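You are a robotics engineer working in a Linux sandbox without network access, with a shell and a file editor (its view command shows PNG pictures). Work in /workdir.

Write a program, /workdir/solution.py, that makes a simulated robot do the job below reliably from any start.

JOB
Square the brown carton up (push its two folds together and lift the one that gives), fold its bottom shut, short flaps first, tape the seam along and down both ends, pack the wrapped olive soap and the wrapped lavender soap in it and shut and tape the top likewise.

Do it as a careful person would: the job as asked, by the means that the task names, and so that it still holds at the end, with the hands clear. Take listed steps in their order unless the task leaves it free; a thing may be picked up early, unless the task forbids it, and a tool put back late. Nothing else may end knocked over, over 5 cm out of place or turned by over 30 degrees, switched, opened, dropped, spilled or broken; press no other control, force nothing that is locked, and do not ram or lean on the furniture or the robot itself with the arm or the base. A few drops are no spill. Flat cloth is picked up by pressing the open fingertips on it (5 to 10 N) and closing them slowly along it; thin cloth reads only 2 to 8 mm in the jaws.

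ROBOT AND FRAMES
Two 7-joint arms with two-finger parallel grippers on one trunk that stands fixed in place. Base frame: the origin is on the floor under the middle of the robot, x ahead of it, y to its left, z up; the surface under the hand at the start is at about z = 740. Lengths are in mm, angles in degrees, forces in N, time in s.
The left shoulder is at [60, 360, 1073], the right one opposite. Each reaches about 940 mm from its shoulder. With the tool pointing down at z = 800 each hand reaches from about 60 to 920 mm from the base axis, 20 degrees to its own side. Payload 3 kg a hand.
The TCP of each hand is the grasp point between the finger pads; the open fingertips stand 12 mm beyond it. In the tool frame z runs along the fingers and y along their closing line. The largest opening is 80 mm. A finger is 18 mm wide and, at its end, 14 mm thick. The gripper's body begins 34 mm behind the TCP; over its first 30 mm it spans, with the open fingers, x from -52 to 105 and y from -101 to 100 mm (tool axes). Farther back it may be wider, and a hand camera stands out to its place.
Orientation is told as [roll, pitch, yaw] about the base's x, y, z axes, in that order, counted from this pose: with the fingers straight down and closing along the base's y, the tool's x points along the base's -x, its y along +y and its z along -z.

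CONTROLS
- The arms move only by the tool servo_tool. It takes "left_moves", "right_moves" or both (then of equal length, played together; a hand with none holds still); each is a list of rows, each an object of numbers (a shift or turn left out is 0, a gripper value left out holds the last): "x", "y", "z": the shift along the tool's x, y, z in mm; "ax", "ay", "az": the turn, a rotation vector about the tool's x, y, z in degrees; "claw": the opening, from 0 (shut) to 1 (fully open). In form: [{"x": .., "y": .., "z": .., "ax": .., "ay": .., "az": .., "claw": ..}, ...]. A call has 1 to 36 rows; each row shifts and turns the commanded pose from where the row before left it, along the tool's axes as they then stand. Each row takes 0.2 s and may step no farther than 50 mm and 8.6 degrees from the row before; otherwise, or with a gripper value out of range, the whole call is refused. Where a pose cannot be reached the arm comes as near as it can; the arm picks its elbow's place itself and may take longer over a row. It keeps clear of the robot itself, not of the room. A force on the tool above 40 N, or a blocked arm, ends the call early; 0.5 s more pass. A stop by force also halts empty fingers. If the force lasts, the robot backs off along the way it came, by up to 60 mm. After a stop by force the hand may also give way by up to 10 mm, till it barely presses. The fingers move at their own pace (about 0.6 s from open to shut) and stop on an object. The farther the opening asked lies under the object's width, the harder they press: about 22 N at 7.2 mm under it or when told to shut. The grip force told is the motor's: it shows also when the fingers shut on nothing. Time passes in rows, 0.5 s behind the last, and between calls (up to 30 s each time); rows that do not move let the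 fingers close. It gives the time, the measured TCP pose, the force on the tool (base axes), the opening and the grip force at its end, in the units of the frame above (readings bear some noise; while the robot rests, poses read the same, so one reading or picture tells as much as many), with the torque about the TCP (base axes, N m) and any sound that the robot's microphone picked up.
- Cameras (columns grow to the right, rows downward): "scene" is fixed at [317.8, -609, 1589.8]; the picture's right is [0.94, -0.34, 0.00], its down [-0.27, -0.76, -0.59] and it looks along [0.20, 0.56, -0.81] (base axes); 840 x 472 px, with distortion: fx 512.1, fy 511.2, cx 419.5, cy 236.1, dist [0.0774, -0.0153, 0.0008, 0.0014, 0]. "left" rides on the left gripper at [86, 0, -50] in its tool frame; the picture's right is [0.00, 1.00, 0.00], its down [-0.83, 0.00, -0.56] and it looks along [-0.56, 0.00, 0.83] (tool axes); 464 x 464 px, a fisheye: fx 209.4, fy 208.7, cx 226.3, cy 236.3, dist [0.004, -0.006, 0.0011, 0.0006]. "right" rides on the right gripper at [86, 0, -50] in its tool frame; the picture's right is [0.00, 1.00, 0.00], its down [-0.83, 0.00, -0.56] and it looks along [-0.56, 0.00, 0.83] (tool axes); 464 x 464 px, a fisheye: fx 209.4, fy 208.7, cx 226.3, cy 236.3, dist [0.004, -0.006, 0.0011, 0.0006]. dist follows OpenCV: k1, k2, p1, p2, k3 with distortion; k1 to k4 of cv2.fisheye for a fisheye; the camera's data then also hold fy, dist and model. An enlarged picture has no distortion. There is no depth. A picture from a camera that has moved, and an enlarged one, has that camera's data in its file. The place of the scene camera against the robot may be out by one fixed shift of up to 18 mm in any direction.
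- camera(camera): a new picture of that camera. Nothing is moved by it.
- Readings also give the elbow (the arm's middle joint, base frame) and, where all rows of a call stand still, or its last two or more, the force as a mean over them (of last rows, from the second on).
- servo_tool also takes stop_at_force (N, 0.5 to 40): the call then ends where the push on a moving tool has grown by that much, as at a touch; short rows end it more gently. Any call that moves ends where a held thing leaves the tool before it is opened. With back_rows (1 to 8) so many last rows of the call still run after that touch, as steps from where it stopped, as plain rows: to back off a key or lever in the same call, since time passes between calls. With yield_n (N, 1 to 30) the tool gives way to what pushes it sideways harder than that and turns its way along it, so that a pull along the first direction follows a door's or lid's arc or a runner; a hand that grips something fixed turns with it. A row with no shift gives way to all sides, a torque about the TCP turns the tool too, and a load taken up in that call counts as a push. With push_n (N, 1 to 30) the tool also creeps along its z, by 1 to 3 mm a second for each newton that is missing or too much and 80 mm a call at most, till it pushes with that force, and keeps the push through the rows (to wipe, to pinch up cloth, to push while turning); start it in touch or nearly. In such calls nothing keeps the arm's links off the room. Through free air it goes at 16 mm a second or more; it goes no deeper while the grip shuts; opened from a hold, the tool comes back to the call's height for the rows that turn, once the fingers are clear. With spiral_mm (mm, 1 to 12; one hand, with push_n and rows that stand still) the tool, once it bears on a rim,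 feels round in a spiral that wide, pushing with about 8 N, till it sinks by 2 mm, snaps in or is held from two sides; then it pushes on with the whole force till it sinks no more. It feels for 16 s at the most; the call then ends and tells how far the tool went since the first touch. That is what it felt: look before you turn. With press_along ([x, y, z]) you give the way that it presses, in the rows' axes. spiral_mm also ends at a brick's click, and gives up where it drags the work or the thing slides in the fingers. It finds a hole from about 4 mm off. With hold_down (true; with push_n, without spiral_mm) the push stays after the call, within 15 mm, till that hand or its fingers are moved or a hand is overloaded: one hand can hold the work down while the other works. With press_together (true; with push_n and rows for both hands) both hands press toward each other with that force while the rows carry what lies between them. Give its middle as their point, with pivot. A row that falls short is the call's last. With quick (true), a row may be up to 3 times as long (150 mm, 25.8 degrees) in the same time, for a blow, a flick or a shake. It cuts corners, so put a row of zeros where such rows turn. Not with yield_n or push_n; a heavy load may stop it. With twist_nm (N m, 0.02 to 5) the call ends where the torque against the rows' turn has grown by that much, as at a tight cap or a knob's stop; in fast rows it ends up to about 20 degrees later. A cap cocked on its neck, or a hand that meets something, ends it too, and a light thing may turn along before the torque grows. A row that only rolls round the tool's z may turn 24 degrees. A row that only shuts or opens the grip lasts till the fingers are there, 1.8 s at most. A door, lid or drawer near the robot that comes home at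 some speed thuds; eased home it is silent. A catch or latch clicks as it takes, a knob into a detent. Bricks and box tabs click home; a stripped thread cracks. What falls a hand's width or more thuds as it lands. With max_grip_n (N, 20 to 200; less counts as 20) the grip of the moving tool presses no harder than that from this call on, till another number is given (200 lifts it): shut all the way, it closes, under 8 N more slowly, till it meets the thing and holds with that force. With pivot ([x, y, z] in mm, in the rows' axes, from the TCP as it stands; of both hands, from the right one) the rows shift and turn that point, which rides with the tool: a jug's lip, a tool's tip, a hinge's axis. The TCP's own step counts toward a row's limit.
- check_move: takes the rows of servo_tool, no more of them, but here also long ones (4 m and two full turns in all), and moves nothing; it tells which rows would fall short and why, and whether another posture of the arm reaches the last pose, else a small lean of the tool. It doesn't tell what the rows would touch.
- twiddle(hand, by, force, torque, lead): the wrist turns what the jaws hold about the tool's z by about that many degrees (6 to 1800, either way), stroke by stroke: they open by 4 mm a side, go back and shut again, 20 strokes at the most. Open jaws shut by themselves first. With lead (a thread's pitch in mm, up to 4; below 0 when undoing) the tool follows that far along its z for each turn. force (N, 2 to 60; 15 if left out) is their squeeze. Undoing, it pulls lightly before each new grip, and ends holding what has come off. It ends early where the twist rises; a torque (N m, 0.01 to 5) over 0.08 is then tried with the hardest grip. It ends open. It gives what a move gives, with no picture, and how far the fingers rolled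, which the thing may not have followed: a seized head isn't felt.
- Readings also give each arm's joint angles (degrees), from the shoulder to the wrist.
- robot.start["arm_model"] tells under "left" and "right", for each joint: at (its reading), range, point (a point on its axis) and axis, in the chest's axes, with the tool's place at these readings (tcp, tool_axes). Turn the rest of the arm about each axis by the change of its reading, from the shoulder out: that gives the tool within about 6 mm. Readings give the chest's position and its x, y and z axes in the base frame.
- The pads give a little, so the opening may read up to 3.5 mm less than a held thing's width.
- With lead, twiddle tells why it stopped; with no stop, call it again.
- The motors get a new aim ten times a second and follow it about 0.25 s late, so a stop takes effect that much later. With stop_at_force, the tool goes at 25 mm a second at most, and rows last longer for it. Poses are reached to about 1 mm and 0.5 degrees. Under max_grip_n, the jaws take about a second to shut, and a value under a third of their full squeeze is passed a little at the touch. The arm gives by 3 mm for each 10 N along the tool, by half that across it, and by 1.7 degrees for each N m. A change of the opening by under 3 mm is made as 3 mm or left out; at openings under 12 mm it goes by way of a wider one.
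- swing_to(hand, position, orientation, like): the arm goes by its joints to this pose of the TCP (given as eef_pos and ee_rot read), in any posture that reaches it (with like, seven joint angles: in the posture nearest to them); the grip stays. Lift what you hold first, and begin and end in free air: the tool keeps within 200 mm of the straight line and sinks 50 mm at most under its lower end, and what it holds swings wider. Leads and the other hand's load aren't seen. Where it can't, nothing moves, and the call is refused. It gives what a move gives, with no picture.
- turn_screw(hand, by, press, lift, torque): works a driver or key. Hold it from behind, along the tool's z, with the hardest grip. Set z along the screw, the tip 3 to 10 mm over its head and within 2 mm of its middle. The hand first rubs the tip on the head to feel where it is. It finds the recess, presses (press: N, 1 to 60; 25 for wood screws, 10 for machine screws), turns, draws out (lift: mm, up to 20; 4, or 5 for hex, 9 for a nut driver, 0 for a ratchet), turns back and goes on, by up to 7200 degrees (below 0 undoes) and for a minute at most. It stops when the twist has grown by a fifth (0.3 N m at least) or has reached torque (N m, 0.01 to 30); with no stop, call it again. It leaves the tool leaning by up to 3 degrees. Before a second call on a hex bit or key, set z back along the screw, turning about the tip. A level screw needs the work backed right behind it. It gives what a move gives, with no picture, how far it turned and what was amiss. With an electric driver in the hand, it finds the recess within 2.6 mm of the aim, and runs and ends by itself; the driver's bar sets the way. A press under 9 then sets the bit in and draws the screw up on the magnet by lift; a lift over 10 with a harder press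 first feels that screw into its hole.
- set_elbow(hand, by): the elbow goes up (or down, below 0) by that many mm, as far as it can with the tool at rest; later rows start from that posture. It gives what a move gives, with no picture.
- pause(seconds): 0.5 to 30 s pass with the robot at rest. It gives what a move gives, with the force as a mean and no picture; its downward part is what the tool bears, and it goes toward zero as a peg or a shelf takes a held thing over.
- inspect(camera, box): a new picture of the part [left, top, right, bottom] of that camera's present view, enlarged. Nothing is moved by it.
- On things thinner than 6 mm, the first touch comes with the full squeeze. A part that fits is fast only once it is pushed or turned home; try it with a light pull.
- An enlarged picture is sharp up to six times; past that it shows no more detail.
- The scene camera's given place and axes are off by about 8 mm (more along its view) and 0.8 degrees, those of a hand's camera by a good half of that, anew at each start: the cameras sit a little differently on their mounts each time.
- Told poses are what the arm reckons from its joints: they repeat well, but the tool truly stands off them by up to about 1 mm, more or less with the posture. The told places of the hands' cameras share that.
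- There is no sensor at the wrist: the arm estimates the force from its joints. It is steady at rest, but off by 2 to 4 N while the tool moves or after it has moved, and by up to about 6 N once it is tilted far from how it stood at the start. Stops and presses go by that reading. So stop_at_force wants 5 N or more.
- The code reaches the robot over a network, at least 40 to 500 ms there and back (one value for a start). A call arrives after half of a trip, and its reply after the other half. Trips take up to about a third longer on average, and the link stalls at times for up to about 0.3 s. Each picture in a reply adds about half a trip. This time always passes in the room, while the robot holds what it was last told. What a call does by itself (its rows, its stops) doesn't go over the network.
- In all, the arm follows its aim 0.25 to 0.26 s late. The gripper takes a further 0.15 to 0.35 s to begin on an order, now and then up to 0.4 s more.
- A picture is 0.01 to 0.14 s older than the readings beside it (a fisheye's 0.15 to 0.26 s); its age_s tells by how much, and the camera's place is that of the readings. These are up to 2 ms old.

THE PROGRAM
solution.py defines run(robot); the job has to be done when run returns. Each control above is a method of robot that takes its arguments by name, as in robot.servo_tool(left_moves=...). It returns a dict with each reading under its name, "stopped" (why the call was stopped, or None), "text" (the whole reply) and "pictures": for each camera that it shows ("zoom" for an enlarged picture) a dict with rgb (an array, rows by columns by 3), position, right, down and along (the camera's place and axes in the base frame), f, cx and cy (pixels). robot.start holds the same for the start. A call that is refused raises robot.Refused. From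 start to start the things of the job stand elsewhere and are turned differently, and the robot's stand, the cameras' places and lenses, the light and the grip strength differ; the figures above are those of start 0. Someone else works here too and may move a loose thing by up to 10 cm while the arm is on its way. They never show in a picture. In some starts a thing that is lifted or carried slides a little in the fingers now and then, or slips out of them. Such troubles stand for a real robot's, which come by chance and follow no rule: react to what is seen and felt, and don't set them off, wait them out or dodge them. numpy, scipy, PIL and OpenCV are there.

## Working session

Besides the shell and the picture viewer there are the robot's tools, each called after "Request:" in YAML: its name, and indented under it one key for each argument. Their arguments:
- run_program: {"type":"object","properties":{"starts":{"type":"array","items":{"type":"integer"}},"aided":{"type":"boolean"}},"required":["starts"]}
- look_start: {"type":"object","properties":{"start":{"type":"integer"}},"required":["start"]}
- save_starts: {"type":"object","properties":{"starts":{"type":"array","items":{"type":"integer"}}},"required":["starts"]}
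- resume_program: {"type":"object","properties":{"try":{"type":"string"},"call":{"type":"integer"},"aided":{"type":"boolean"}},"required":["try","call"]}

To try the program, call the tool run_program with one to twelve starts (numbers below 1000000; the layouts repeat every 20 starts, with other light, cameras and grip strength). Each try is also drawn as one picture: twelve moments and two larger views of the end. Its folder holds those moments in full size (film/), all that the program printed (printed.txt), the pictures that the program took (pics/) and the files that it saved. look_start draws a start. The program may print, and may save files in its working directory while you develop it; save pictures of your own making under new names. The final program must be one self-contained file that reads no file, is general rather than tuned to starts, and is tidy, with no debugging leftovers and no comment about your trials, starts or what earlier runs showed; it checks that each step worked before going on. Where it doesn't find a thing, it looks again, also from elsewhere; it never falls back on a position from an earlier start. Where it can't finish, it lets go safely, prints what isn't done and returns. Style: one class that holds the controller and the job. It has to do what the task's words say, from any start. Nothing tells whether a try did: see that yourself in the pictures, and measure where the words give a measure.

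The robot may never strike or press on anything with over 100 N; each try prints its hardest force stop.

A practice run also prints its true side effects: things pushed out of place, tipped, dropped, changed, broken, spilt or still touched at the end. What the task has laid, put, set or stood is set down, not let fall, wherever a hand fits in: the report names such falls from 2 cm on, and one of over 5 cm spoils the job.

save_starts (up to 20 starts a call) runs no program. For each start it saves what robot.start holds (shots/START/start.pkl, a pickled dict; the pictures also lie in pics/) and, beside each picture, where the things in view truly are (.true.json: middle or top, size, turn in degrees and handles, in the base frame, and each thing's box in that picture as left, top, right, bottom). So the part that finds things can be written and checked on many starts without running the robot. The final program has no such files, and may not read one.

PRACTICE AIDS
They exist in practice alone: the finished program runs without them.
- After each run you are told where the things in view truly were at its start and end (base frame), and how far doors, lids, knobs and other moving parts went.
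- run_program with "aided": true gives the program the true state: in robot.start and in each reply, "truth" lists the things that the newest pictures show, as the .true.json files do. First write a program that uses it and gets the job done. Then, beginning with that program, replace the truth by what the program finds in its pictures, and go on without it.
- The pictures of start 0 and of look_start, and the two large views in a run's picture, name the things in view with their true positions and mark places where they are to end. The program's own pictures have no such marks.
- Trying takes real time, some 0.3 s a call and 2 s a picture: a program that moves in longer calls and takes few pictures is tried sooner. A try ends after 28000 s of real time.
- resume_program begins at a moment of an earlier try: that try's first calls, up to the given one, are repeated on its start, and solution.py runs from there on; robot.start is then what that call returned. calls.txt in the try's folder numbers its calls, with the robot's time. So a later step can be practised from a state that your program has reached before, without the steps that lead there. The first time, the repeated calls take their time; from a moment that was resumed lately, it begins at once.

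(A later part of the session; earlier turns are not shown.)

Request:
run_program:
  starts: [21,6,13,35,9,14]
  aided: true

```text
start 21: the program ran to its end; ended at 830 s after 455 calls; force stops 0; side effects: none; picture: runs/064_start21/film.png
truly, at the start (base frame, mm): brown carton middle [647.0, -207.0, 742.0], turned 110.0 degrees; wrapped olive soap middle [586.0, 151.0, 760.0], turned 123.0 degrees; brown carton inside top [689.0, -192.0, 818.0], turned 110.0 degrees; wrapped lavender soap middle [733.0, 171.0, 760.0], turned 41.0 degrees; brown carton left top flap middle [579.0, -269.0, 748.0], turned to 0.0 degrees (shut 90.0, open 0.0); brown carton front top flap middle [564.0, -238.0, 742.0], turned to 0.0 degrees (shut 90.0, open 0.0); brown carton left wall middle [659.0, -240.0, 748.0], turned to 2.0 degrees (shut 90.0, open 0.0); brown carton back top flap middle [513.0, -97.0, 751.0], turned to 0.0 degrees (shut 90.0, open 0.0); brown carton left bottom flap middle [739.0, -212.0, 748.0], turned to 0.0 degrees (shut 90.0, open 0.0); red tape gun middle [689.0, -536.0, 769.0], turned 10.0 degrees; brown carton front bottom flap middle [731.0, -177.0, 742.0], turned to 0.0 degrees (shut 90.0, open 0.0); brown carton back wall middle [596.0, -66.0, 751.0], turned to 178.0 degrees (shut 90.0, open 0.0); brown carton right top flap middle [504.0, -62.0, 744.0], turned to -0.0 degrees (shut 90.0, open 0.0); brown carton right wall middle [584.0, -33.0, 744.0], turned to 2.0 degrees (shut 90.0, open 0.0); brown carton back bottom flap middle [680.0, -36.0, 751.0], turned to 0.0 degrees (shut 90.0, open 0.0)
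truly, at the end (base frame, mm): brown carton middle [564.0, 32.0, 866.0], turned 9.0 degrees; wrapped olive soap middle [544.0, 450.0, 760.0], turned -180.0 degrees; brown carton inside top [552.0, 107.0, 911.0], turned 9.0 degrees; wrapped lavender soap middle [678.0, 361.0, 760.0], turned -180.0 degrees; red tape gun middle [872.0, 126.0, 767.0], turned -122.0 degrees; brown carton right wall middle [666.0, 125.0, 866.0], turned to 87.4 degrees (shut 90.0, open 0.0); brown carton right top flap middle [666.0, 125.0, 782.0], turned to -0.0 degrees (shut 90.0, open 0.0); brown carton right bottom flap middle [628.0, 121.0, 914.0], turned to 89.3 degrees (shut 90.0, open 0.0); brown carton back bottom flap middle [552.0, 154.0, 940.0], turned to 53.3 degrees (shut 90.0, open 0.0); brown carton back wall middle [547.0, 184.0, 866.0], turned to 92.6 degrees (shut 90.0, open 0.0); brown carton front bottom flap middle [559.0, 62.0, 940.0], turned to 53.3 degrees (shut 90.0, open 0.0); brown carton back top flap middle [547.0, 184.0, 778.0], turned to 1.2 degrees (shut 90.0, open 0.0); brown carton front top flap middle [564.0, 32.0, 778.0], turned to 0.9 degrees (shut 90.0, open 0.0); brown carton left bottom flap middle [483.0, 95.0, 914.0], turned to 89.0 degrees (shut 90.0, open 0.0); leaflet middle [990.0, -234.0, 873.0], turned -91.0 degrees
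truly, parts that move: brown carton left top flap turns from 90 (shut) to 0 (open) degrees: 0 at the start, 0 to 0.3 on the way, 0.2 at the end; brown carton front top flap turns from 90 (shut) to 0 (open) degrees: 0 at the start, -0.2 to 1.6 on the way, 0.9 at the end; brown carton left wall turns from 90 (shut) to 0 (open) degrees: 2 at the start, 2 to 134.9 on the way, 87.4 at the end; brown carton back top flap turns from 90 (shut) to 0 (open) degrees: 0 at the start, -0.1 to 1.6 on the way, 1.2 at the end; brown carton left bottom flap turns from 90 (shut) to 0 (open) degrees: 0 at the start, 0 to 165 on the way, 89 at the end; brown carton front bottom flap turns from 90 (shut) to 0 (open) degrees: 0 at the start, -82.5 to 90.3 on the way, 53.3 at the end; brown carton back wall turns from 90 (shut) to 0 (open) degrees: 178 at the start, 45.1 to 178 on the way, 92.6 at the end; brown carton right top flap turns from 90 (shut) to 0 (open) degrees: -0 at the start, -0 to -0 on the way, -0 at the end
FAILED the left hand does not get through

start 6: the program ran to its end; ended at 487 s after 277 calls; force stops 5, the hardest at 46 N; side effects: none; picture: runs/064_start6/film.png
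truly, at the start (base frame, mm): brown carton middle [649.0, -23.0, 742.0], turned -90.0 degrees; wrapped olive soap middle [513.0, 224.0, 760.0], turned -121.0 degrees; brown carton inside top [604.0, -23.0, 818.0], turned -90.0 degrees; wrapped lavender soap middle [751.0, 186.0, 760.0], turned 110.0 degrees; brown carton back wall middle [649.0, -173.0, 751.0], turned to 178.0 degrees (shut 90.0, open 0.0); brown carton back top flap middle [738.0, -173.0, 751.0], turned to 0.0 degrees (shut 90.0, open 0.0); brown carton right wall middle [649.0, -209.0, 744.0], turned to 2.0 degrees (shut 90.0, open 0.0); brown carton right top flap middle [734.0, -208.0, 744.0], turned to -0.0 degrees (shut 90.0, open 0.0); brown carton back bottom flap middle [560.0, -173.0, 751.0], turned to 0.0 degrees (shut 90.0, open 0.0); brown carton right bottom flap middle [564.0, -209.0, 744.0], turned to -0.0 degrees (shut 90.0, open 0.0); brown carton front top flap middle [738.0, -23.0, 742.0], turned to 0.0 degrees (shut 90.0, open 0.0); brown carton left wall middle [649.0, 12.0, 748.0], turned to 2.0 degrees (shut 90.0, open 0.0); brown carton left top flap middle [734.0, 12.0, 748.0], turned to 0.0 degrees (shut 90.0, open 0.0); brown carton front bottom flap middle [560.0, -24.0, 742.0], turned to 0.0 degrees (shut 90.0, open 0.0); brown carton left bottom flap middle [564.0, 12.0, 748.0], turned to 0.0 degrees (shut 90.0, open 0.0); red tape gun middle [689.0, -486.0, 769.0], turned 10.0 degrees
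truly, at the end (base frame, mm): brown carton middle [540.0, 147.0, 866.0], turned -4.0 degrees; wrapped olive soap middle [515.0, 451.0, 760.0], turned 0.0 degrees; brown carton inside top [546.0, 224.0, 911.0], turned -4.0 degrees; wrapped lavender soap middle [679.0, 360.0, 760.0], turned -180.0 degrees; brown carton back bottom flap middle [555.0, 269.0, 940.0], turned to 52.9 degrees (shut 90.0, open 0.0); brown carton left bottom flap middle [475.0, 227.0, 914.0], turned to 89.5 degrees (shut 90.0, open 0.0); red tape gun middle [626.0, -321.0, 793.0], turned -120.0 degrees; brown carton back wall middle [557.0, 300.0, 866.0], turned to 92.6 degrees (shut 90.0, open 0.0); brown carton front bottom flap middle [542.0, 178.0, 940.0], turned to 53.1 degrees (shut 90.0, open 0.0); brown carton left wall middle [437.0, 231.0, 866.0], turned to 87.4 degrees (shut 90.0, open 0.0); brown carton right bottom flap middle [622.0, 220.0, 914.0], turned to 89.4 degrees (shut 90.0, open 0.0); brown carton back top flap middle [557.0, 299.0, 778.0], turned to 1.6 degrees (shut 90.0, open 0.0); brown carton left top flap middle [437.0, 231.0, 782.0], turned to 0.0 degrees (shut 90.0, open 0.0); brown carton right wall middle [660.0, 216.0, 866.0], turned to 87.4 degrees (shut 90.0, open 0.0); brown carton front top flap middle [540.0, 146.0, 778.0], turned to -1.4 degrees (shut 90.0, open 0.0); brown carton right top flap middle [660.0, 216.0, 782.0], turned to -0.0 degrees (shut 90.0, open 0.0)
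truly, parts that move: brown carton back wall turns from 90 (shut) to 0 (open) degrees: 178 at the start, 45.2 to 178 on the way, 92.6 at the end; brown carton back top flap turns from 90 (shut) to 0 (open) degrees: 0 at the start, -0.2 to 2.1 on the way, 1.6 at the end; brown carton right wall turns from 90 (shut) to 0 (open) degrees: 2 at the start, 2 to 134.8 on the way, 87.4 at the end; brown carton right top flap turns from 90 (shut) to 0 (open) degrees: -0 at the start, -0 to -0 on the way, -0 at the end; brown carton back bottom flap turns from 90 (shut) to 0 (open) degrees: 0 at the start, -82.5 to 90.3 on the way, 52.9 at the end; brown carton right bottom flap turns from 90 (shut) to 0 (open) degrees: -0 at the start, -0 to 169.5 on the way, 89.4 at the end; brown carton front top flap turns from 90 (shut) to 0 (open) degrees: 0 at the start, -2.2 to 1.2 on the way, -1.4 at the end; brown carton left wall turns from 90 (shut) to 0 (open) degrees: 2 at the start, 2 to 134.8 on the way, 87.4 at the end
FAILED the right hand does not get through

start 13: the program ran to its end; ended at 847 s after 441 calls; force stops 0; side effects: none; picture: runs/064_start13/film.png
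truly, at the start (base frame, mm): brown carton middle [653.0, -86.0, 742.0], turned -80.0 degrees; wrapped olive soap middle [493.0, 187.0, 760.0], turned -162.0 degrees; brown carton inside top [609.0, -93.0, 818.0], turned -80.0 degrees; wrapped lavender soap middle [734.0, 190.0, 760.0], turned 34.0 degrees; brown carton back bottom flap middle [591.0, -249.0, 751.0], turned to 0.0 degrees (shut 90.0, open 0.0); brown carton front bottom flap middle [565.0, -101.0, 742.0], turned to 0.0 degrees (shut 90.0, open 0.0); brown carton left bottom flap middle [563.0, -66.0, 748.0], turned to 0.0 degrees (shut 90.0, open 0.0); brown carton back wall middle [679.0, -233.0, 751.0], turned to 178.0 degrees (shut 90.0, open 0.0); brown carton left wall middle [647.0, -51.0, 748.0], turned to 2.0 degrees (shut 90.0, open 0.0); brown carton right bottom flap middle [601.0, -283.0, 744.0], turned to -0.0 degrees (shut 90.0, open 0.0); brown carton right wall middle [685.0, -268.0, 744.0], turned to 2.0 degrees (shut 90.0, open 0.0); brown carton back top flap middle [766.0, -218.0, 751.0], turned to 0.0 degrees (shut 90.0, open 0.0); brown carton front top flap middle [740.0, -70.0, 742.0], turned to 0.0 degrees (shut 90.0, open 0.0); brown carton left top flap middle [730.0, -36.0, 748.0], turned to 0.0 degrees (shut 90.0, open 0.0); brown carton right top flap middle [768.0, -253.0, 744.0], turned to -0.0 degrees (shut 90.0, open 0.0); red tape gun middle [639.0, -486.0, 769.0], turned 10.0 degrees
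truly, at the end (base frame, mm): brown carton middle [568.0, 33.0, 866.0], turned 7.0 degrees; wrapped olive soap middle [665.0, 361.0, 760.0], turned 179.0 degrees; brown carton inside top [559.0, 109.0, 911.0], turned 7.0 degrees; wrapped lavender soap middle [669.0, 460.0, 760.0], turned 180.0 degrees; brown carton front bottom flap middle [564.0, 63.0, 940.0], turned to 53.0 degrees (shut 90.0, open 0.0); brown carton back bottom flap middle [560.0, 156.0, 940.0], turned to 53.1 degrees (shut 90.0, open 0.0); brown carton left bottom flap middle [489.0, 99.0, 914.0], turned to 88.8 degrees (shut 90.0, open 0.0); brown carton right bottom flap middle [635.0, 120.0, 914.0], turned to 88.8 degrees (shut 90.0, open 0.0); brown carton back wall middle [556.0, 186.0, 866.0], turned to 92.6 degrees (shut 90.0, open 0.0); brown carton left wall middle [451.0, 96.0, 866.0], turned to 87.4 degrees (shut 90.0, open 0.0); brown carton right wall middle [673.0, 123.0, 866.0], turned to 87.4 degrees (shut 90.0, open 0.0); brown carton front top flap middle [568.0, 33.0, 778.0], turned to 0.6 degrees (shut 90.0, open 0.0); brown carton back top flap middle [556.0, 186.0, 778.0], turned to 0.4 degrees (shut 90.0, open 0.0); brown carton left top flap middle [451.0, 96.0, 782.0], turned to 0.0 degrees (shut 90.0, open 0.0); brown carton right top flap middle [672.0, 123.0, 782.0], turned to 1.3 degrees (shut 90.0, open 0.0)
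truly, parts that move: brown carton back bottom flap turns from 90 (shut) to 0 (open) degrees: 0 at the start, -81.5 to 90.3 on the way, 53.1 at the end; brown carton front bottom flap turns from 90 (shut) to 0 (open) degrees: 0 at the start, -81.8 to 90.3 on the way, 53 at the end; brown carton left bottom flap turns from 90 (shut) to 0 (open) degrees: 0 at the start, 0 to 163.4 on the way, 88.8 at the end; brown carton back wall turns from 90 (shut) to 0 (open) degrees: 178 at the start, 45.1 to 178 on the way, 92.6 at the end; brown carton left wall turns from 90 (shut) to 0 (open) degrees: 2 at the start, 2 to 134.9 on the way, 87.4 at the end; brown carton right bottom flap turns from 90 (shut) to 0 (open) degrees: -0 at the start, -0 to 169 on the way, 88.8 at the end; brown carton right wall turns from 90 (shut) to 0 (open) degrees: 2 at the start, 2 to 134.9 on the way, 87.4 at the end; brown carton back top flap turns from 90 (shut) to 0 (open) degrees: 0 at the start, -0.3 to 1.7 on the way, 0.4 at the end

start 35: the program ran to its end; ended at 916 s after 426 calls; force stops 8, the hardest at 57 N; side effects: parcel front bottom is still touched; picture: runs/064_start35/film.png
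truly, at the start (base frame, mm): wrapped olive soap middle [453.0, 1.0, 760.0], turned 64.0 degrees; brown carton inside top [440.0, -230.0, 818.0], turned -100.0 degrees; wrapped lavender soap middle [626.0, 79.0, 760.0], turned 110.0 degrees; brown carton back wall middle [457.0, -386.0, 751.0], turned to 178.0 degrees (shut 90.0, open 0.0); brown carton back bottom flap middle [369.0, -370.0, 751.0], turned to 0.0 degrees (shut 90.0, open 0.0); brown carton right wall middle [450.0, -421.0, 744.0], turned to 2.0 degrees (shut 90.0, open 0.0); brown carton back top flap middle [544.0, -402.0, 751.0], turned to 0.0 degrees (shut 90.0, open 0.0); brown carton right bottom flap middle [367.0, -405.0, 744.0], turned to -0.0 degrees (shut 90.0, open 0.0); brown carton right top flap middle [534.0, -436.0, 744.0], turned to -0.0 degrees (shut 90.0, open 0.0); brown carton left wall middle [490.0, -204.0, 748.0], turned to 2.0 degrees (shut 90.0, open 0.0); brown carton front bottom flap middle [397.0, -222.0, 742.0], turned to 0.0 degrees (shut 90.0, open 0.0); brown carton front top flap middle [571.0, -255.0, 742.0], turned to 0.0 degrees (shut 90.0, open 0.0); brown carton left bottom flap middle [407.0, -189.0, 748.0], turned to 0.0 degrees (shut 90.0, open 0.0); brown carton left top flap middle [574.0, -219.0, 748.0], turned to 0.0 degrees (shut 90.0, open 0.0); red tape gun middle [589.0, -586.0, 769.0], turned 10.0 degrees
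truly, at the end (base frame, mm): brown carton middle [535.0, 43.0, 867.0], turned 9.0 degrees; wrapped olive soap middle [619.0, 384.0, 760.0], turned 178.0 degrees; brown carton inside top [524.0, 119.0, 913.0], turned 9.0 degrees; wrapped lavender soap middle [726.0, 280.0, 760.0], turned -180.0 degrees; brown carton right bottom flap middle [600.0, 132.0, 914.0], turned to 90.1 degrees (shut 90.0, open 0.0); brown carton right wall middle [637.0, 136.0, 867.0], turned to 87.4 degrees (shut 90.0, open 0.0); brown carton front bottom flap middle [530.0, 80.0, 918.0], turned to 90.1 degrees (shut 90.0, open 0.0); brown carton back bottom flap middle [524.0, 165.0, 942.0], turned to 52.9 degrees (shut 90.0, open 0.0); brown carton right top flap middle [635.0, 136.0, 782.0], turned to 1.5 degrees (shut 90.0, open 0.0); brown carton back wall middle [518.0, 196.0, 869.0], turned to 92.6 degrees (shut 90.0, open 0.0); red tape gun middle [647.0, 20.0, 768.0], turned -82.0 degrees; brown carton front top flap middle [533.0, 47.0, 779.0], turned to 5.1 degrees (shut 90.0, open 0.0); brown carton left bottom flap middle [454.0, 107.0, 916.0], turned to 89.8 degrees (shut 90.0, open 0.0); brown carton back top flap middle [517.0, 197.0, 780.0], turned to -0.6 degrees (shut 90.0, open 0.0); brown carton left wall middle [416.0, 103.0, 869.0], turned to 87.4 degrees (shut 90.0, open 0.0); brown carton left top flap middle [415.0, 104.0, 784.0], turned to 0.0 degrees (shut 90.0, open 0.0)
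truly, parts that move: brown carton back wall turns from 90 (shut) to 0 (open) degrees: 178 at the start, 45.1 to 178 on the way, 92.6 at the end; brown carton back bottom flap turns from 90 (shut) to 0 (open) degrees: 0 at the start, -80.7 to 90.3 on the way, 52.9 at the end; brown carton right wall turns from 90 (shut) to 0 (open) degrees: 2 at the start, 2 to 134.9 on the way, 87.4 at the end; brown carton back top flap turns from 90 (shut) to 0 (open) degrees: 0 at the start, -0.6 to 2.5 on the way, -0.6 at the end; brown carton right bottom flap turns from 90 (shut) to 0 (open) degrees: -0 at the start, -0 to 169.2 on the way, 90.1 at the end; brown carton right top flap turns from 90 (shut) to 0 (open) degrees: -0 at the start, -0 to 1.5 on the way, 1.5 at the end; brown carton left wall turns from 90 (shut) to 0 (open) degrees: 2 at the start, 2 to 134.9 on the way, 87.4 at the end; brown carton front bottom flap turns from 90 (shut) to 0 (open) degrees: 0 at the start, -81.6 to 90.3 on the way, 90.1 at the end
FAILED the left hand does not get through

start 9: the program ran to its end; ended at 1048 s after 544 calls; force stops 0; side effects: parcel gun was dropped, not set down; picture: runs/064_start9/film.png
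truly, at the start (base frame, mm): wrapped olive soap middle [302.0, 89.0, 760.0], turned 90.0 degrees; brown carton inside top [526.0, 21.0, 818.0], turned -118.0 degrees; wrapped lavender soap middle [476.0, 214.0, 760.0], turned 121.0 degrees; brown carton back wall middle [495.0, -133.0, 751.0], turned to 178.0 degrees (shut 90.0, open 0.0); brown carton back top flap middle [574.0, -174.0, 751.0], turned to 0.0 degrees (shut 90.0, open 0.0); brown carton right wall middle [479.0, -164.0, 744.0], turned to 2.0 degrees (shut 90.0, open 0.0); brown carton right top flap middle [554.0, -203.0, 744.0], turned to -0.0 degrees (shut 90.0, open 0.0); brown carton back bottom flap middle [417.0, -91.0, 751.0], turned to 0.0 degrees (shut 90.0, open 0.0); brown carton front top flap middle [644.0, -42.0, 742.0], turned to 0.0 degrees (shut 90.0, open 0.0); brown carton right bottom flap middle [404.0, -124.0, 744.0], turned to -0.0 degrees (shut 90.0, open 0.0); brown carton left wall middle [582.0, 31.0, 748.0], turned to 2.0 degrees (shut 90.0, open 0.0); brown carton left top flap middle [657.0, -9.0, 748.0], turned to 0.0 degrees (shut 90.0, open 0.0); brown carton front bottom flap middle [487.0, 41.0, 742.0], turned to 0.0 degrees (shut 90.0, open 0.0); brown carton left bottom flap middle [506.0, 71.0, 748.0], turned to 0.0 degrees (shut 90.0, open 0.0); leaflet middle [833.0, -186.0, 873.0], turned -101.0 degrees
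truly, at the end (base frame, mm): brown carton middle [570.0, 34.0, 866.0], turned 7.0 degrees; wrapped olive soap middle [411.0, 429.0, 760.0], turned 140.0 degrees; brown carton inside top [561.0, 110.0, 911.0], turned 7.0 degrees; wrapped lavender soap middle [666.0, 364.0, 760.0], turned 177.0 degrees; brown carton back bottom flap middle [555.0, 157.0, 940.0], turned to 52.5 degrees (shut 90.0, open 0.0); brown carton front bottom flap middle [566.0, 64.0, 940.0], turned to 52.5 degrees (shut 90.0, open 0.0); brown carton left bottom flap middle [487.0, 101.0, 915.0], turned to 87.2 degrees (shut 90.0, open 0.0); brown carton right bottom flap middle [634.0, 120.0, 914.0], turned to 88.4 degrees (shut 90.0, open 0.0); brown carton back wall middle [551.0, 187.0, 866.0], turned to 90.1 degrees (shut 90.0, open 0.0); brown carton left wall middle [450.0, 97.0, 866.0], turned to 89.9 degrees (shut 90.0, open 0.0); brown carton back top flap middle [551.0, 186.0, 778.0], turned to 1.2 degrees (shut 90.0, open 0.0); brown carton front top flap middle [570.0, 34.0, 778.0], turned to -0.3 degrees (shut 90.0, open 0.0); brown carton right top flap middle [672.0, 124.0, 782.0], turned to 0.0 degrees (shut 90.0, open 0.0); brown carton left top flap middle [450.0, 97.0, 782.0], turned to 0.0 degrees (shut 90.0, open 0.0); leaflet middle [833.0, -186.0, 873.0], turned -101.0 degrees
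truly, parts that move: brown carton back wall turns from 90 (shut) to 0 (open) degrees: 178 at the start, 45.4 to 178 on the way, 90.1 at the end; brown carton back top flap turns from 90 (shut) to 0 (open) degrees: 0 at the start, -0.5 to 1.8 on the way, 1.2 at the end; brown carton right wall turns from 90 (shut) to 0 (open) degrees: 2 at the start, 2 to 134.6 on the way, 89.9 at the end; brown carton right top flap turns from 90 (shut) to 0 (open) degrees: -0 at the start, -0 to -0 on the way, 0 at the end; brown carton back bottom flap turns from 90 (shut) to 0 (open) degrees: 0 at the start, -80.2 to 90.3 on the way, 52.5 at the end; brown carton front top flap turns from 90 (shut) to 0 (open) degrees: 0 at the start, -1.3 to 1.9 on the way, -0.3 at the end; brown carton right bottom flap turns from 90 (shut) to 0 (open) degrees: -0 at the start, -0 to 169.2 on the way, 88.4 at the end; brown carton left wall turns from 90 (shut) to 0 (open) degrees: 2 at the start, 2 to 134.6 on the way, 89.9 at the end

start 14: the program ran to its end; ended at 484 s after 272 calls; force stops 6, the hardest at 52 N; side effects: none; picture: runs/064_start14/film.png
truly, at the start (base frame, mm): brown carton middle [490.0, -112.0, 742.0], turned -99.0 degrees; wrapped olive soap middle [356.0, 185.0, 760.0], turned 167.0 degrees; brown carton inside top [446.0, -105.0, 818.0], turned -99.0 degrees; wrapped lavender soap middle [477.0, 143.0, 760.0], turned -80.0 degrees; leaflet middle [746.0, -70.0, 873.0], turned -100.0 degrees; brown carton back top flap middle [554.0, -274.0, 751.0], turned to 0.0 degrees (shut 90.0, open 0.0); brown carton right top flap middle [544.0, -308.0, 744.0], turned to -0.0 degrees (shut 90.0, open 0.0); brown carton front top flap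 middle [578.0, -126.0, 742.0], turned to 0.0 degrees (shut 90.0, open 0.0); brown carton left top flap middle [579.0, -91.0, 748.0], turned to 0.0 degrees (shut 90.0, open 0.0); brown carton back wall middle [466.0, -260.0, 751.0], turned to 178.0 degrees (shut 90.0, open 0.0); brown carton right wall middle [460.0, -295.0, 744.0], turned to 2.0 degrees (shut 90.0, open 0.0); brown carton left wall middle [495.0, -78.0, 748.0], turned to 2.0 degrees (shut 90.0, open 0.0); brown carton left bottom flap middle [412.0, -64.0, 748.0], turned to 0.0 degrees (shut 90.0, open 0.0); brown carton back bottom flap middle [378.0, -246.0, 751.0], turned to 0.0 degrees (shut 90.0, open 0.0); brown carton right bottom flap middle [377.0, -281.0, 744.0], turned to -0.0 degrees (shut 90.0, open 0.0); brown carton front bottom flap middle [402.0, -98.0, 742.0], turned to 0.0 degrees (shut 90.0, open 0.0)
truly, at the end (base frame, mm): brown carton middle [448.0, 262.0, 866.0], turned 13.0 degrees; wrapped olive soap middle [544.0, 461.0, 760.0], turned 173.0 degrees; brown carton inside top [430.0, 337.0, 911.0], turned 13.0 degrees; wrapped lavender soap middle [680.0, 449.0, 760.0], turned 0.0 degrees; brown carton right wall middle [541.0, 363.0, 866.0], turned to 88.7 degrees (shut 90.0, open 0.0); brown carton right bottom flap middle [503.0, 355.0, 914.0], turned to 88.4 degrees (shut 90.0, open 0.0); brown carton front bottom flap middle [441.0, 292.0, 940.0], turned to 53.0 degrees (shut 90.0, open 0.0); brown carton front top flap middle [448.0, 261.0, 778.0], turned to -1.2 degrees (shut 90.0, open 0.0); brown carton right top flap middle [541.0, 363.0, 781.0], turned to -0.0 degrees (shut 90.0, open 0.0); brown carton back bottom flap middle [422.0, 383.0, 940.0], turned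 to 52.8 degrees (shut 90.0, open 0.0); red tape gun middle [507.0, 105.0, 767.0], turned -100.0 degrees; brown carton left bottom flap middle [360.0, 319.0, 914.0], turned to 88.1 degrees (shut 90.0, open 0.0); brown carton back wall middle [415.0, 412.0, 866.0], turned to 91.3 degrees (shut 90.0, open 0.0); brown carton left wall middle [323.0, 311.0, 866.0], turned to 88.7 degrees (shut 90.0, open 0.0); brown carton left top flap middle [323.0, 311.0, 782.0], turned to 0.0 degrees (shut 90.0, open 0.0); leaflet middle [746.0, -70.0, 873.0], turned -100.0 degrees
truly, parts that move: brown carton back top flap turns from 90 (shut) to 0 (open) degrees: 0 at the start, -0.4 to 2.5 on the way, 1.7 at the end; brown carton right top flap turns from 90 (shut) to 0 (open) degrees: -0 at the start, -0 to -0 on the way, -0 at the end; brown carton front top flap turns from 90 (shut) to 0 (open) degrees: 0 at the start, -2.2 to 1.5 on the way, -1.2 at the end; brown carton left top flap turns from 90 (shut) to 0 (open) degrees: 0 at the start, 0 to 0 on the way, 0 at the end; brown carton back wall turns from 90 (shut) to 0 (open) degrees: 178 at the start, 45 to 178 on the way, 91.3 at the end; brown carton right wall turns from 90 (shut) to 0 (open) degrees: 2 at the start, 2 to 135 on the way, 88.7 at the end; brown carton left wall turns from 90 (shut) to 0 (open) degrees: 2 at the start, 2 to 135 on the way, 88.7 at the end; brown carton left bottom flap turns from 90 (shut) to 0 (open) degrees: 0 at the start, 0 to 162.9 on the way, 88.1 at the end
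FAILED the right hand does not get through
```

```bash
cd /workdir; cat > dev/d.sh <<'E'
#!/bin/sh
# forced-drop part of the logs: d.sh RUN START [lines]
echo "## $2"; sed -n '/== DROP/,$p' runs/$1_start$2/log.txt | grep -v '^q \|^seat\|^grip\|held C\|standing\|^spot\|^  fallen\|hung\|leant\|pinched\|\] down' | sed -E 's/\.0([],])/\1/g; s/ +/ /g; s/\. / /g; s/\.\]/]/g; s/the force on the tool changed.*/touch/; s/true .*FR/FR/; s/FL \[[^]]*\]//; s/([0-9]\.[0-9])[0-9]+/\1/g; s/, approached as far as the arm can//; s/the force on the tool passed its//; s/\(the readings.*//' | uniq | cut -c1-120 | head -${3:-30}
E
for s in 21 6 13 35 9 14; do sh dev/d.sh 064 $s 27; done
```

```text
## 21
== DROP at 2.4 155
gun [ 690.9 -535.3 10.9] [ 689 -536 10]
fallen left [747.8 129.6 256.8 -90.8 -20.9] [775, 128, 789]
 STOP 214 stopped in row 3 (left hand): the held thing left the tool; the commanded p  FR [-1 0 1]
[214|387s] handle taken 34.0  FR [-1 0 1]
 STOP 218 stopped in row 19 (left hand): touch
fallen right [ 540.6 -250.1 286 -88.8 -20.5] [564, -240, 789]
lay flat True 16.3 106.3 [ 582.5 -266.6 -80.7]
[258|476s] handle taken 34.6  FR [-2 -2 5]
[266] laid FR [ 2 -3 -4]  w 34.0 
fallen right [ 526.2 -283.6 267.3 8.4 -1.2] [521, -281, 769]
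gun [ 523.4 -283.9 -91.8] [ 521 -281 -93]
gun [ 691.9 -536.9 11.3] [ 691 -538 11]
RECOVERED 319
== DROP at 3.0 319
gun [ 691.6 -537.7 11.3] [ 691 -538 11]
 >> 335 heard: thud
fallen left [ 866.7 127.4 237.8 -170.8 -5.3] [872, 126, 767]
 REFUSED left [ 901.7 184.2 1040 ] it found no way there; nothing moved
 >> 375 left hand out of reach: row 19 (row 19: the arm is stretched; short by 10.0 mm and 2.0 degrees)
 >> 376 left hand out of reach: row 4 (row 4: the arm is stretched; short by 11.0 mm and 0.0 degrees)
Trying again, as the left hand does not get through.
 >> 377 left hand out of reach: row 2 (row 2: the arm is stretched; short by 12.0 mm and 0.0 degrees)
 >> 378 left hand out of reach: row 2 (row 2: the arm is stretched; short by 25.0 mm and 0.0 degrees)
fallen left [866.2 126.7 238.8 190.1 -4.8] [872, 126, 767]
 REFUSED left [ 900.4 184.2 1040 ] it found no way there; nothing moved
 >> 413 left hand out of reach: row 19 (row 19: the arm is stretched; short by 6.0 mm and 1.0 degrees)
## 6
== DROP at -2.5 134
gun [ 692.1 -486.8 10.6] [ 689 -486 10]
 >> 151 heard: thud
fallen right [579 -27.1 239.5 186.1 -0.4] [579, -26, 767]
lay flat False 149.5 59.5 [ 619.9 -191.4 -96.9]
 STOP 192 stopped in row 6 (right hand):  limit at 44 N 
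 STOP 193 stopped in row 8 (right hand):  limit at 46 N 
Trying again, as the right hand does not get through.
fallen right [579.4 -27.2 239.4 185.6 0.8] [579, -26, 767]
lay flat False 149.3 59.3 [ 614.8 -171.5 -95 ]
 STOP 231 stopped in row 6 (right hand):  limit at 40 N 
 STOP 232 stopped in row 8 (right hand):  limit at 46 N 
Trying again, as the right hand does not get through.
fallen right [579.3 -26.9 239.4 186.8 0.2] [579, -26, 767]
lay flat False 149.3 59.3 [ 608.2 -163.8 -94.2]
 STOP 270 stopped in row 6 (right hand):  limit at 40 N 
[273|472s] handle taken 22.0  FR [ 0 0 -0]
 STOP 277 stopped in row 13 (right hand): the held thing left the tool; the commanded  FR [ 1 0 -1]
FAILED the right hand does not get through ['persist', 'return_gun', 'see_gun', 'search', 'retrieve_gun', 'lay_gun_flat'
## 13
== DROP at -2.5 148
gun [ 639.9 -485.2 10.7] [ 639 -486 10]
fallen right [568.6 -29.2 243.4 185.8 -3.7] [571, -27, 767]
lay flat False 153.7 63.7 [ 586.5 -135.1 -78.7]
[208|371s] handle taken 22.0  FR [ 0 1 -0]
[216] laid FR [ 1 0 -3]  w 22.0 
gun [ 586.6 -140.7 -78.2] [ 586 -139 -79]
gun [ 639.2 -487.8 8.7] [ 639 -488 9]
RECOVERED 249
== DROP at 2.1 249
gun [ 639.5 -488.4 9.3] [ 639 -488 9]
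fallen right [824.2 27 261.3 182.4 -0.2] [825, 29, 767]
[308|566s] handle taken 27.1  FR [-0 -1 -1]
 STOP 312 stopped in row 23 (left hand): touch
fallen right [ 556.9 -239.1 278.5 191.5 -5.9] [561, -239, 767]
lay flat False -170.3 -260.3 [ 573.3 -282.7 -87.5]
[352|655s] handle taken 22.2  FR [ 1 1 -1]
[360] laid FR [ 1 -1 -2]  w 22.0 
gun [ 572.6 -288.4 -87.1] [ 571 -288 -87]
 STOP 370 stopped in row 3 (right hand): touch
gun [ 632 -489.6 8.9] [ 632 -489 9]
RECOVERED 380
== DROP at 3.7 380
gun [ 631.8 -489.4 9.3] [ 632 -489 9]
 >> 396 heard: thud
 STOP 405 stopped in row 5 (right hand): touch
gun [ 753.3 -470.6 8.6] [ 750 -470 9]
## 35
== DROP at -2.5 149
gun [ 589.6 -586 10.5] [ 589 -586 10]
 >> 166 heard: thud
fallen right [561.7 3.4 255.7 185.6 0.8] [564, 5, 767]
lay flat False 165.6 75.6 [ 526.6 -156.6 -67.5]
 STOP 207 stopped in row 6 (right hand):  limit at 40 N 
 STOP 208 stopped in row 8 (right hand):  limit at 44 N 
Trying again, as the right hand does not get through.
fallen right [562.3 3.2 255.4 183.8 0.7] [564, 5, 767]
lay flat False 165.3 75.3 [ 526.1 -152.3 -68.4]
[248|531s] handle taken 22.1  FR [-1 1 1]
[256] laid FR [1 0 1]  w 21.9 
gun [ 529.9 -170.6 -66.2] [ 528 -170 -66]
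gun [ 591.5 -586.7 10.6] [ 591 -587 10]
RECOVERED 290
== DROP at 2.1 290
gun [ 591.6 -586.7 10.6] [ 591 -587 10]
fallen right [644.9 28.8 275.6 188.1 -0.4] [645, 29, 767]
 STOP 347 stopped in row 6 (left hand):  limit at 57 N 
 STOP 348 stopped in row 5 (left hand):  limit at 47 N 
Trying again, as the left hand does not get through.
fallen right [644.9 26.4 276.3 188.3 -0.3] [645, 27, 767]
 STOP 386 stopped in row 5 (left hand):  limit at 40 N 
 STOP 387 stopped in row 6 (left hand):  limit at 46 N 
Trying again, as the left hand does not get through.
fallen right [646 23.3 276 188.3 -1 ] [646, 24, 767]
 STOP 425 stopped in row 5 (left hand):  limit at 40 N 
## 9
== DROP at -3.0 145
gun [ 490.1 -535.7 9.8] [ 489 -536 10]
 >> 162 heard: thud
fallen right [365 78 256.8 0.1 -0.1] [365, 78, 769]
lay flat False -13.2 76.7 [ 634.3 -146 -108.5]
 REFUSED right [ 378.6 210.5 1040 ] it found no way there; nothing moved
 >> 202 right hand out of reach: row 18 (row 18: the arm would meet the other arm; short by 7.0 mm and 1.0 degrees)
[205|375s] handle taken 22.0  FR [ 0 -2 1]
 STOP 206 stopped in row 6 (right hand): the held thing left the tool; the commanded  FR [-0 -0 1]
Trying again, as the right hand does not get through.
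fallen right [351.8 55.3 261.9 -0.5 0 ] [353, 55, 769]
gun [353.2 52.8 -99.3] [ 353 55 -100]
gun [ 488.4 -539.3 9.6] [ 488 -540 10]
RECOVERED 275
== DROP at 2.6 275
gun [ 488.2 -539 9.6] [ 488 -540 10]
fallen right [712.6 77.7 264.6 -89.9 -21.2] [739, 78, 789]
[334|622s] handle taken 33.9  FR [ 0 -0 -0]
 STOP 338 stopped in row 22 (left hand): touch
fallen right [ 548.3 -241.6 277.9 -90 -20.7] [574, -235, 789]
lay flat True 7.9 97.9 [ 571 -264.9 -81.8]
[378|713s] handle taken 33.9  FR [-1 -2 1]
[386] laid FR [ 4 -3 -3]  w 33.9 
fallen right [ 503.7 -282.9 265.9 3.9 -0.7] [503, -281, 769]
gun [ 502.8 -281.7 -93.7] [ 503 -281 -94]
gun [ 490.2 -538.6 9.5] [ 490 -539 10]
RECOVERED 439
## 14
== DROP at -2.5 135
gun [ 490.5 -533.8 9.8] [ 489 -536 10]
fallen right [504.8 105.2 261 184.8 0 ] [507, 105, 767]
lay flat False 171.0 81.0 [453.7 -62.5 -73.4]
 STOP 193 stopped in row 6 (right hand):  limit at 52 N 
 STOP 194 stopped in row 8 (right hand):  limit at 46 N 
Trying again, as the right hand does not get through.
fallen right [505.9 105.8 259.9 183.9 -1.1] [507, 105, 767]
lay flat False 169.9 79.9 [453.2 -57.9 -74.5]
 STOP 232 stopped in row 7 (right hand):  limit at 42 N 
 STOP 233 stopped in row 7 (right hand):  limit at 44 N 
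Trying again, as the right hand does not get through.
fallen right [505.4 105.6 260.1 184.9 -1.1] [507, 105, 767]
lay flat False 170.2 80.2 [451.6 -51.1 -75.5]
 STOP 271 stopped in row 6 (right hand):  limit at 40 N 
 STOP 272 stopped in row 8 (right hand):  limit at 42 N 
FAILED the right hand does not get through ['persist', 'return_gun', 'see_gun', 'search', 'retrieve_gun', 'lay_gun_flat'
```

```bash
cd /workdir; sh dev/d.sh 064 9 100 | tail -14;  sh dev/d.sh 064 13 100 | tail -5; cat runs/064_start9/printed.txt | tail -5
```

```text
gun [ 502.8 -281.7 -93.7] [ 503 -281 -94]
gun [ 490.2 -538.6 9.5] [ 490 -539 10]
RECOVERED 439
== DROP at -2.5 439
gun [ 490.6 -538.5 9.4] [ 490 -539 10]
 >> 456 heard: thud
fallen right [524.3 -31.7 288.5 184 -0.9] [524, -30, 767]
lay flat False -161.4 -251.4 [ 623.6 -191.2 -99.9]
[499|944s] handle taken 22.0  FR [-1 -2 0]
[507] laid FR [-1 -2 1]  w 22.0 
gun [ 613.9 -215.1 -99.5] [ 614 -214 -100]
 STOP 520 stopped in row 5 (right hand): touch
gun [ 491.3 -537.9 9.7] [ 491 -538 10]
RECOVERED 543
 >> 396 heard: thud
 STOP 405 stopped in row 5 (right hand): touch
gun [ 753.3 -470.6 8.6] [ 750 -470 9]
gun [ 638.6 -488.3 9.3] [ 639 -488 9]
RECOVERED 441
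```

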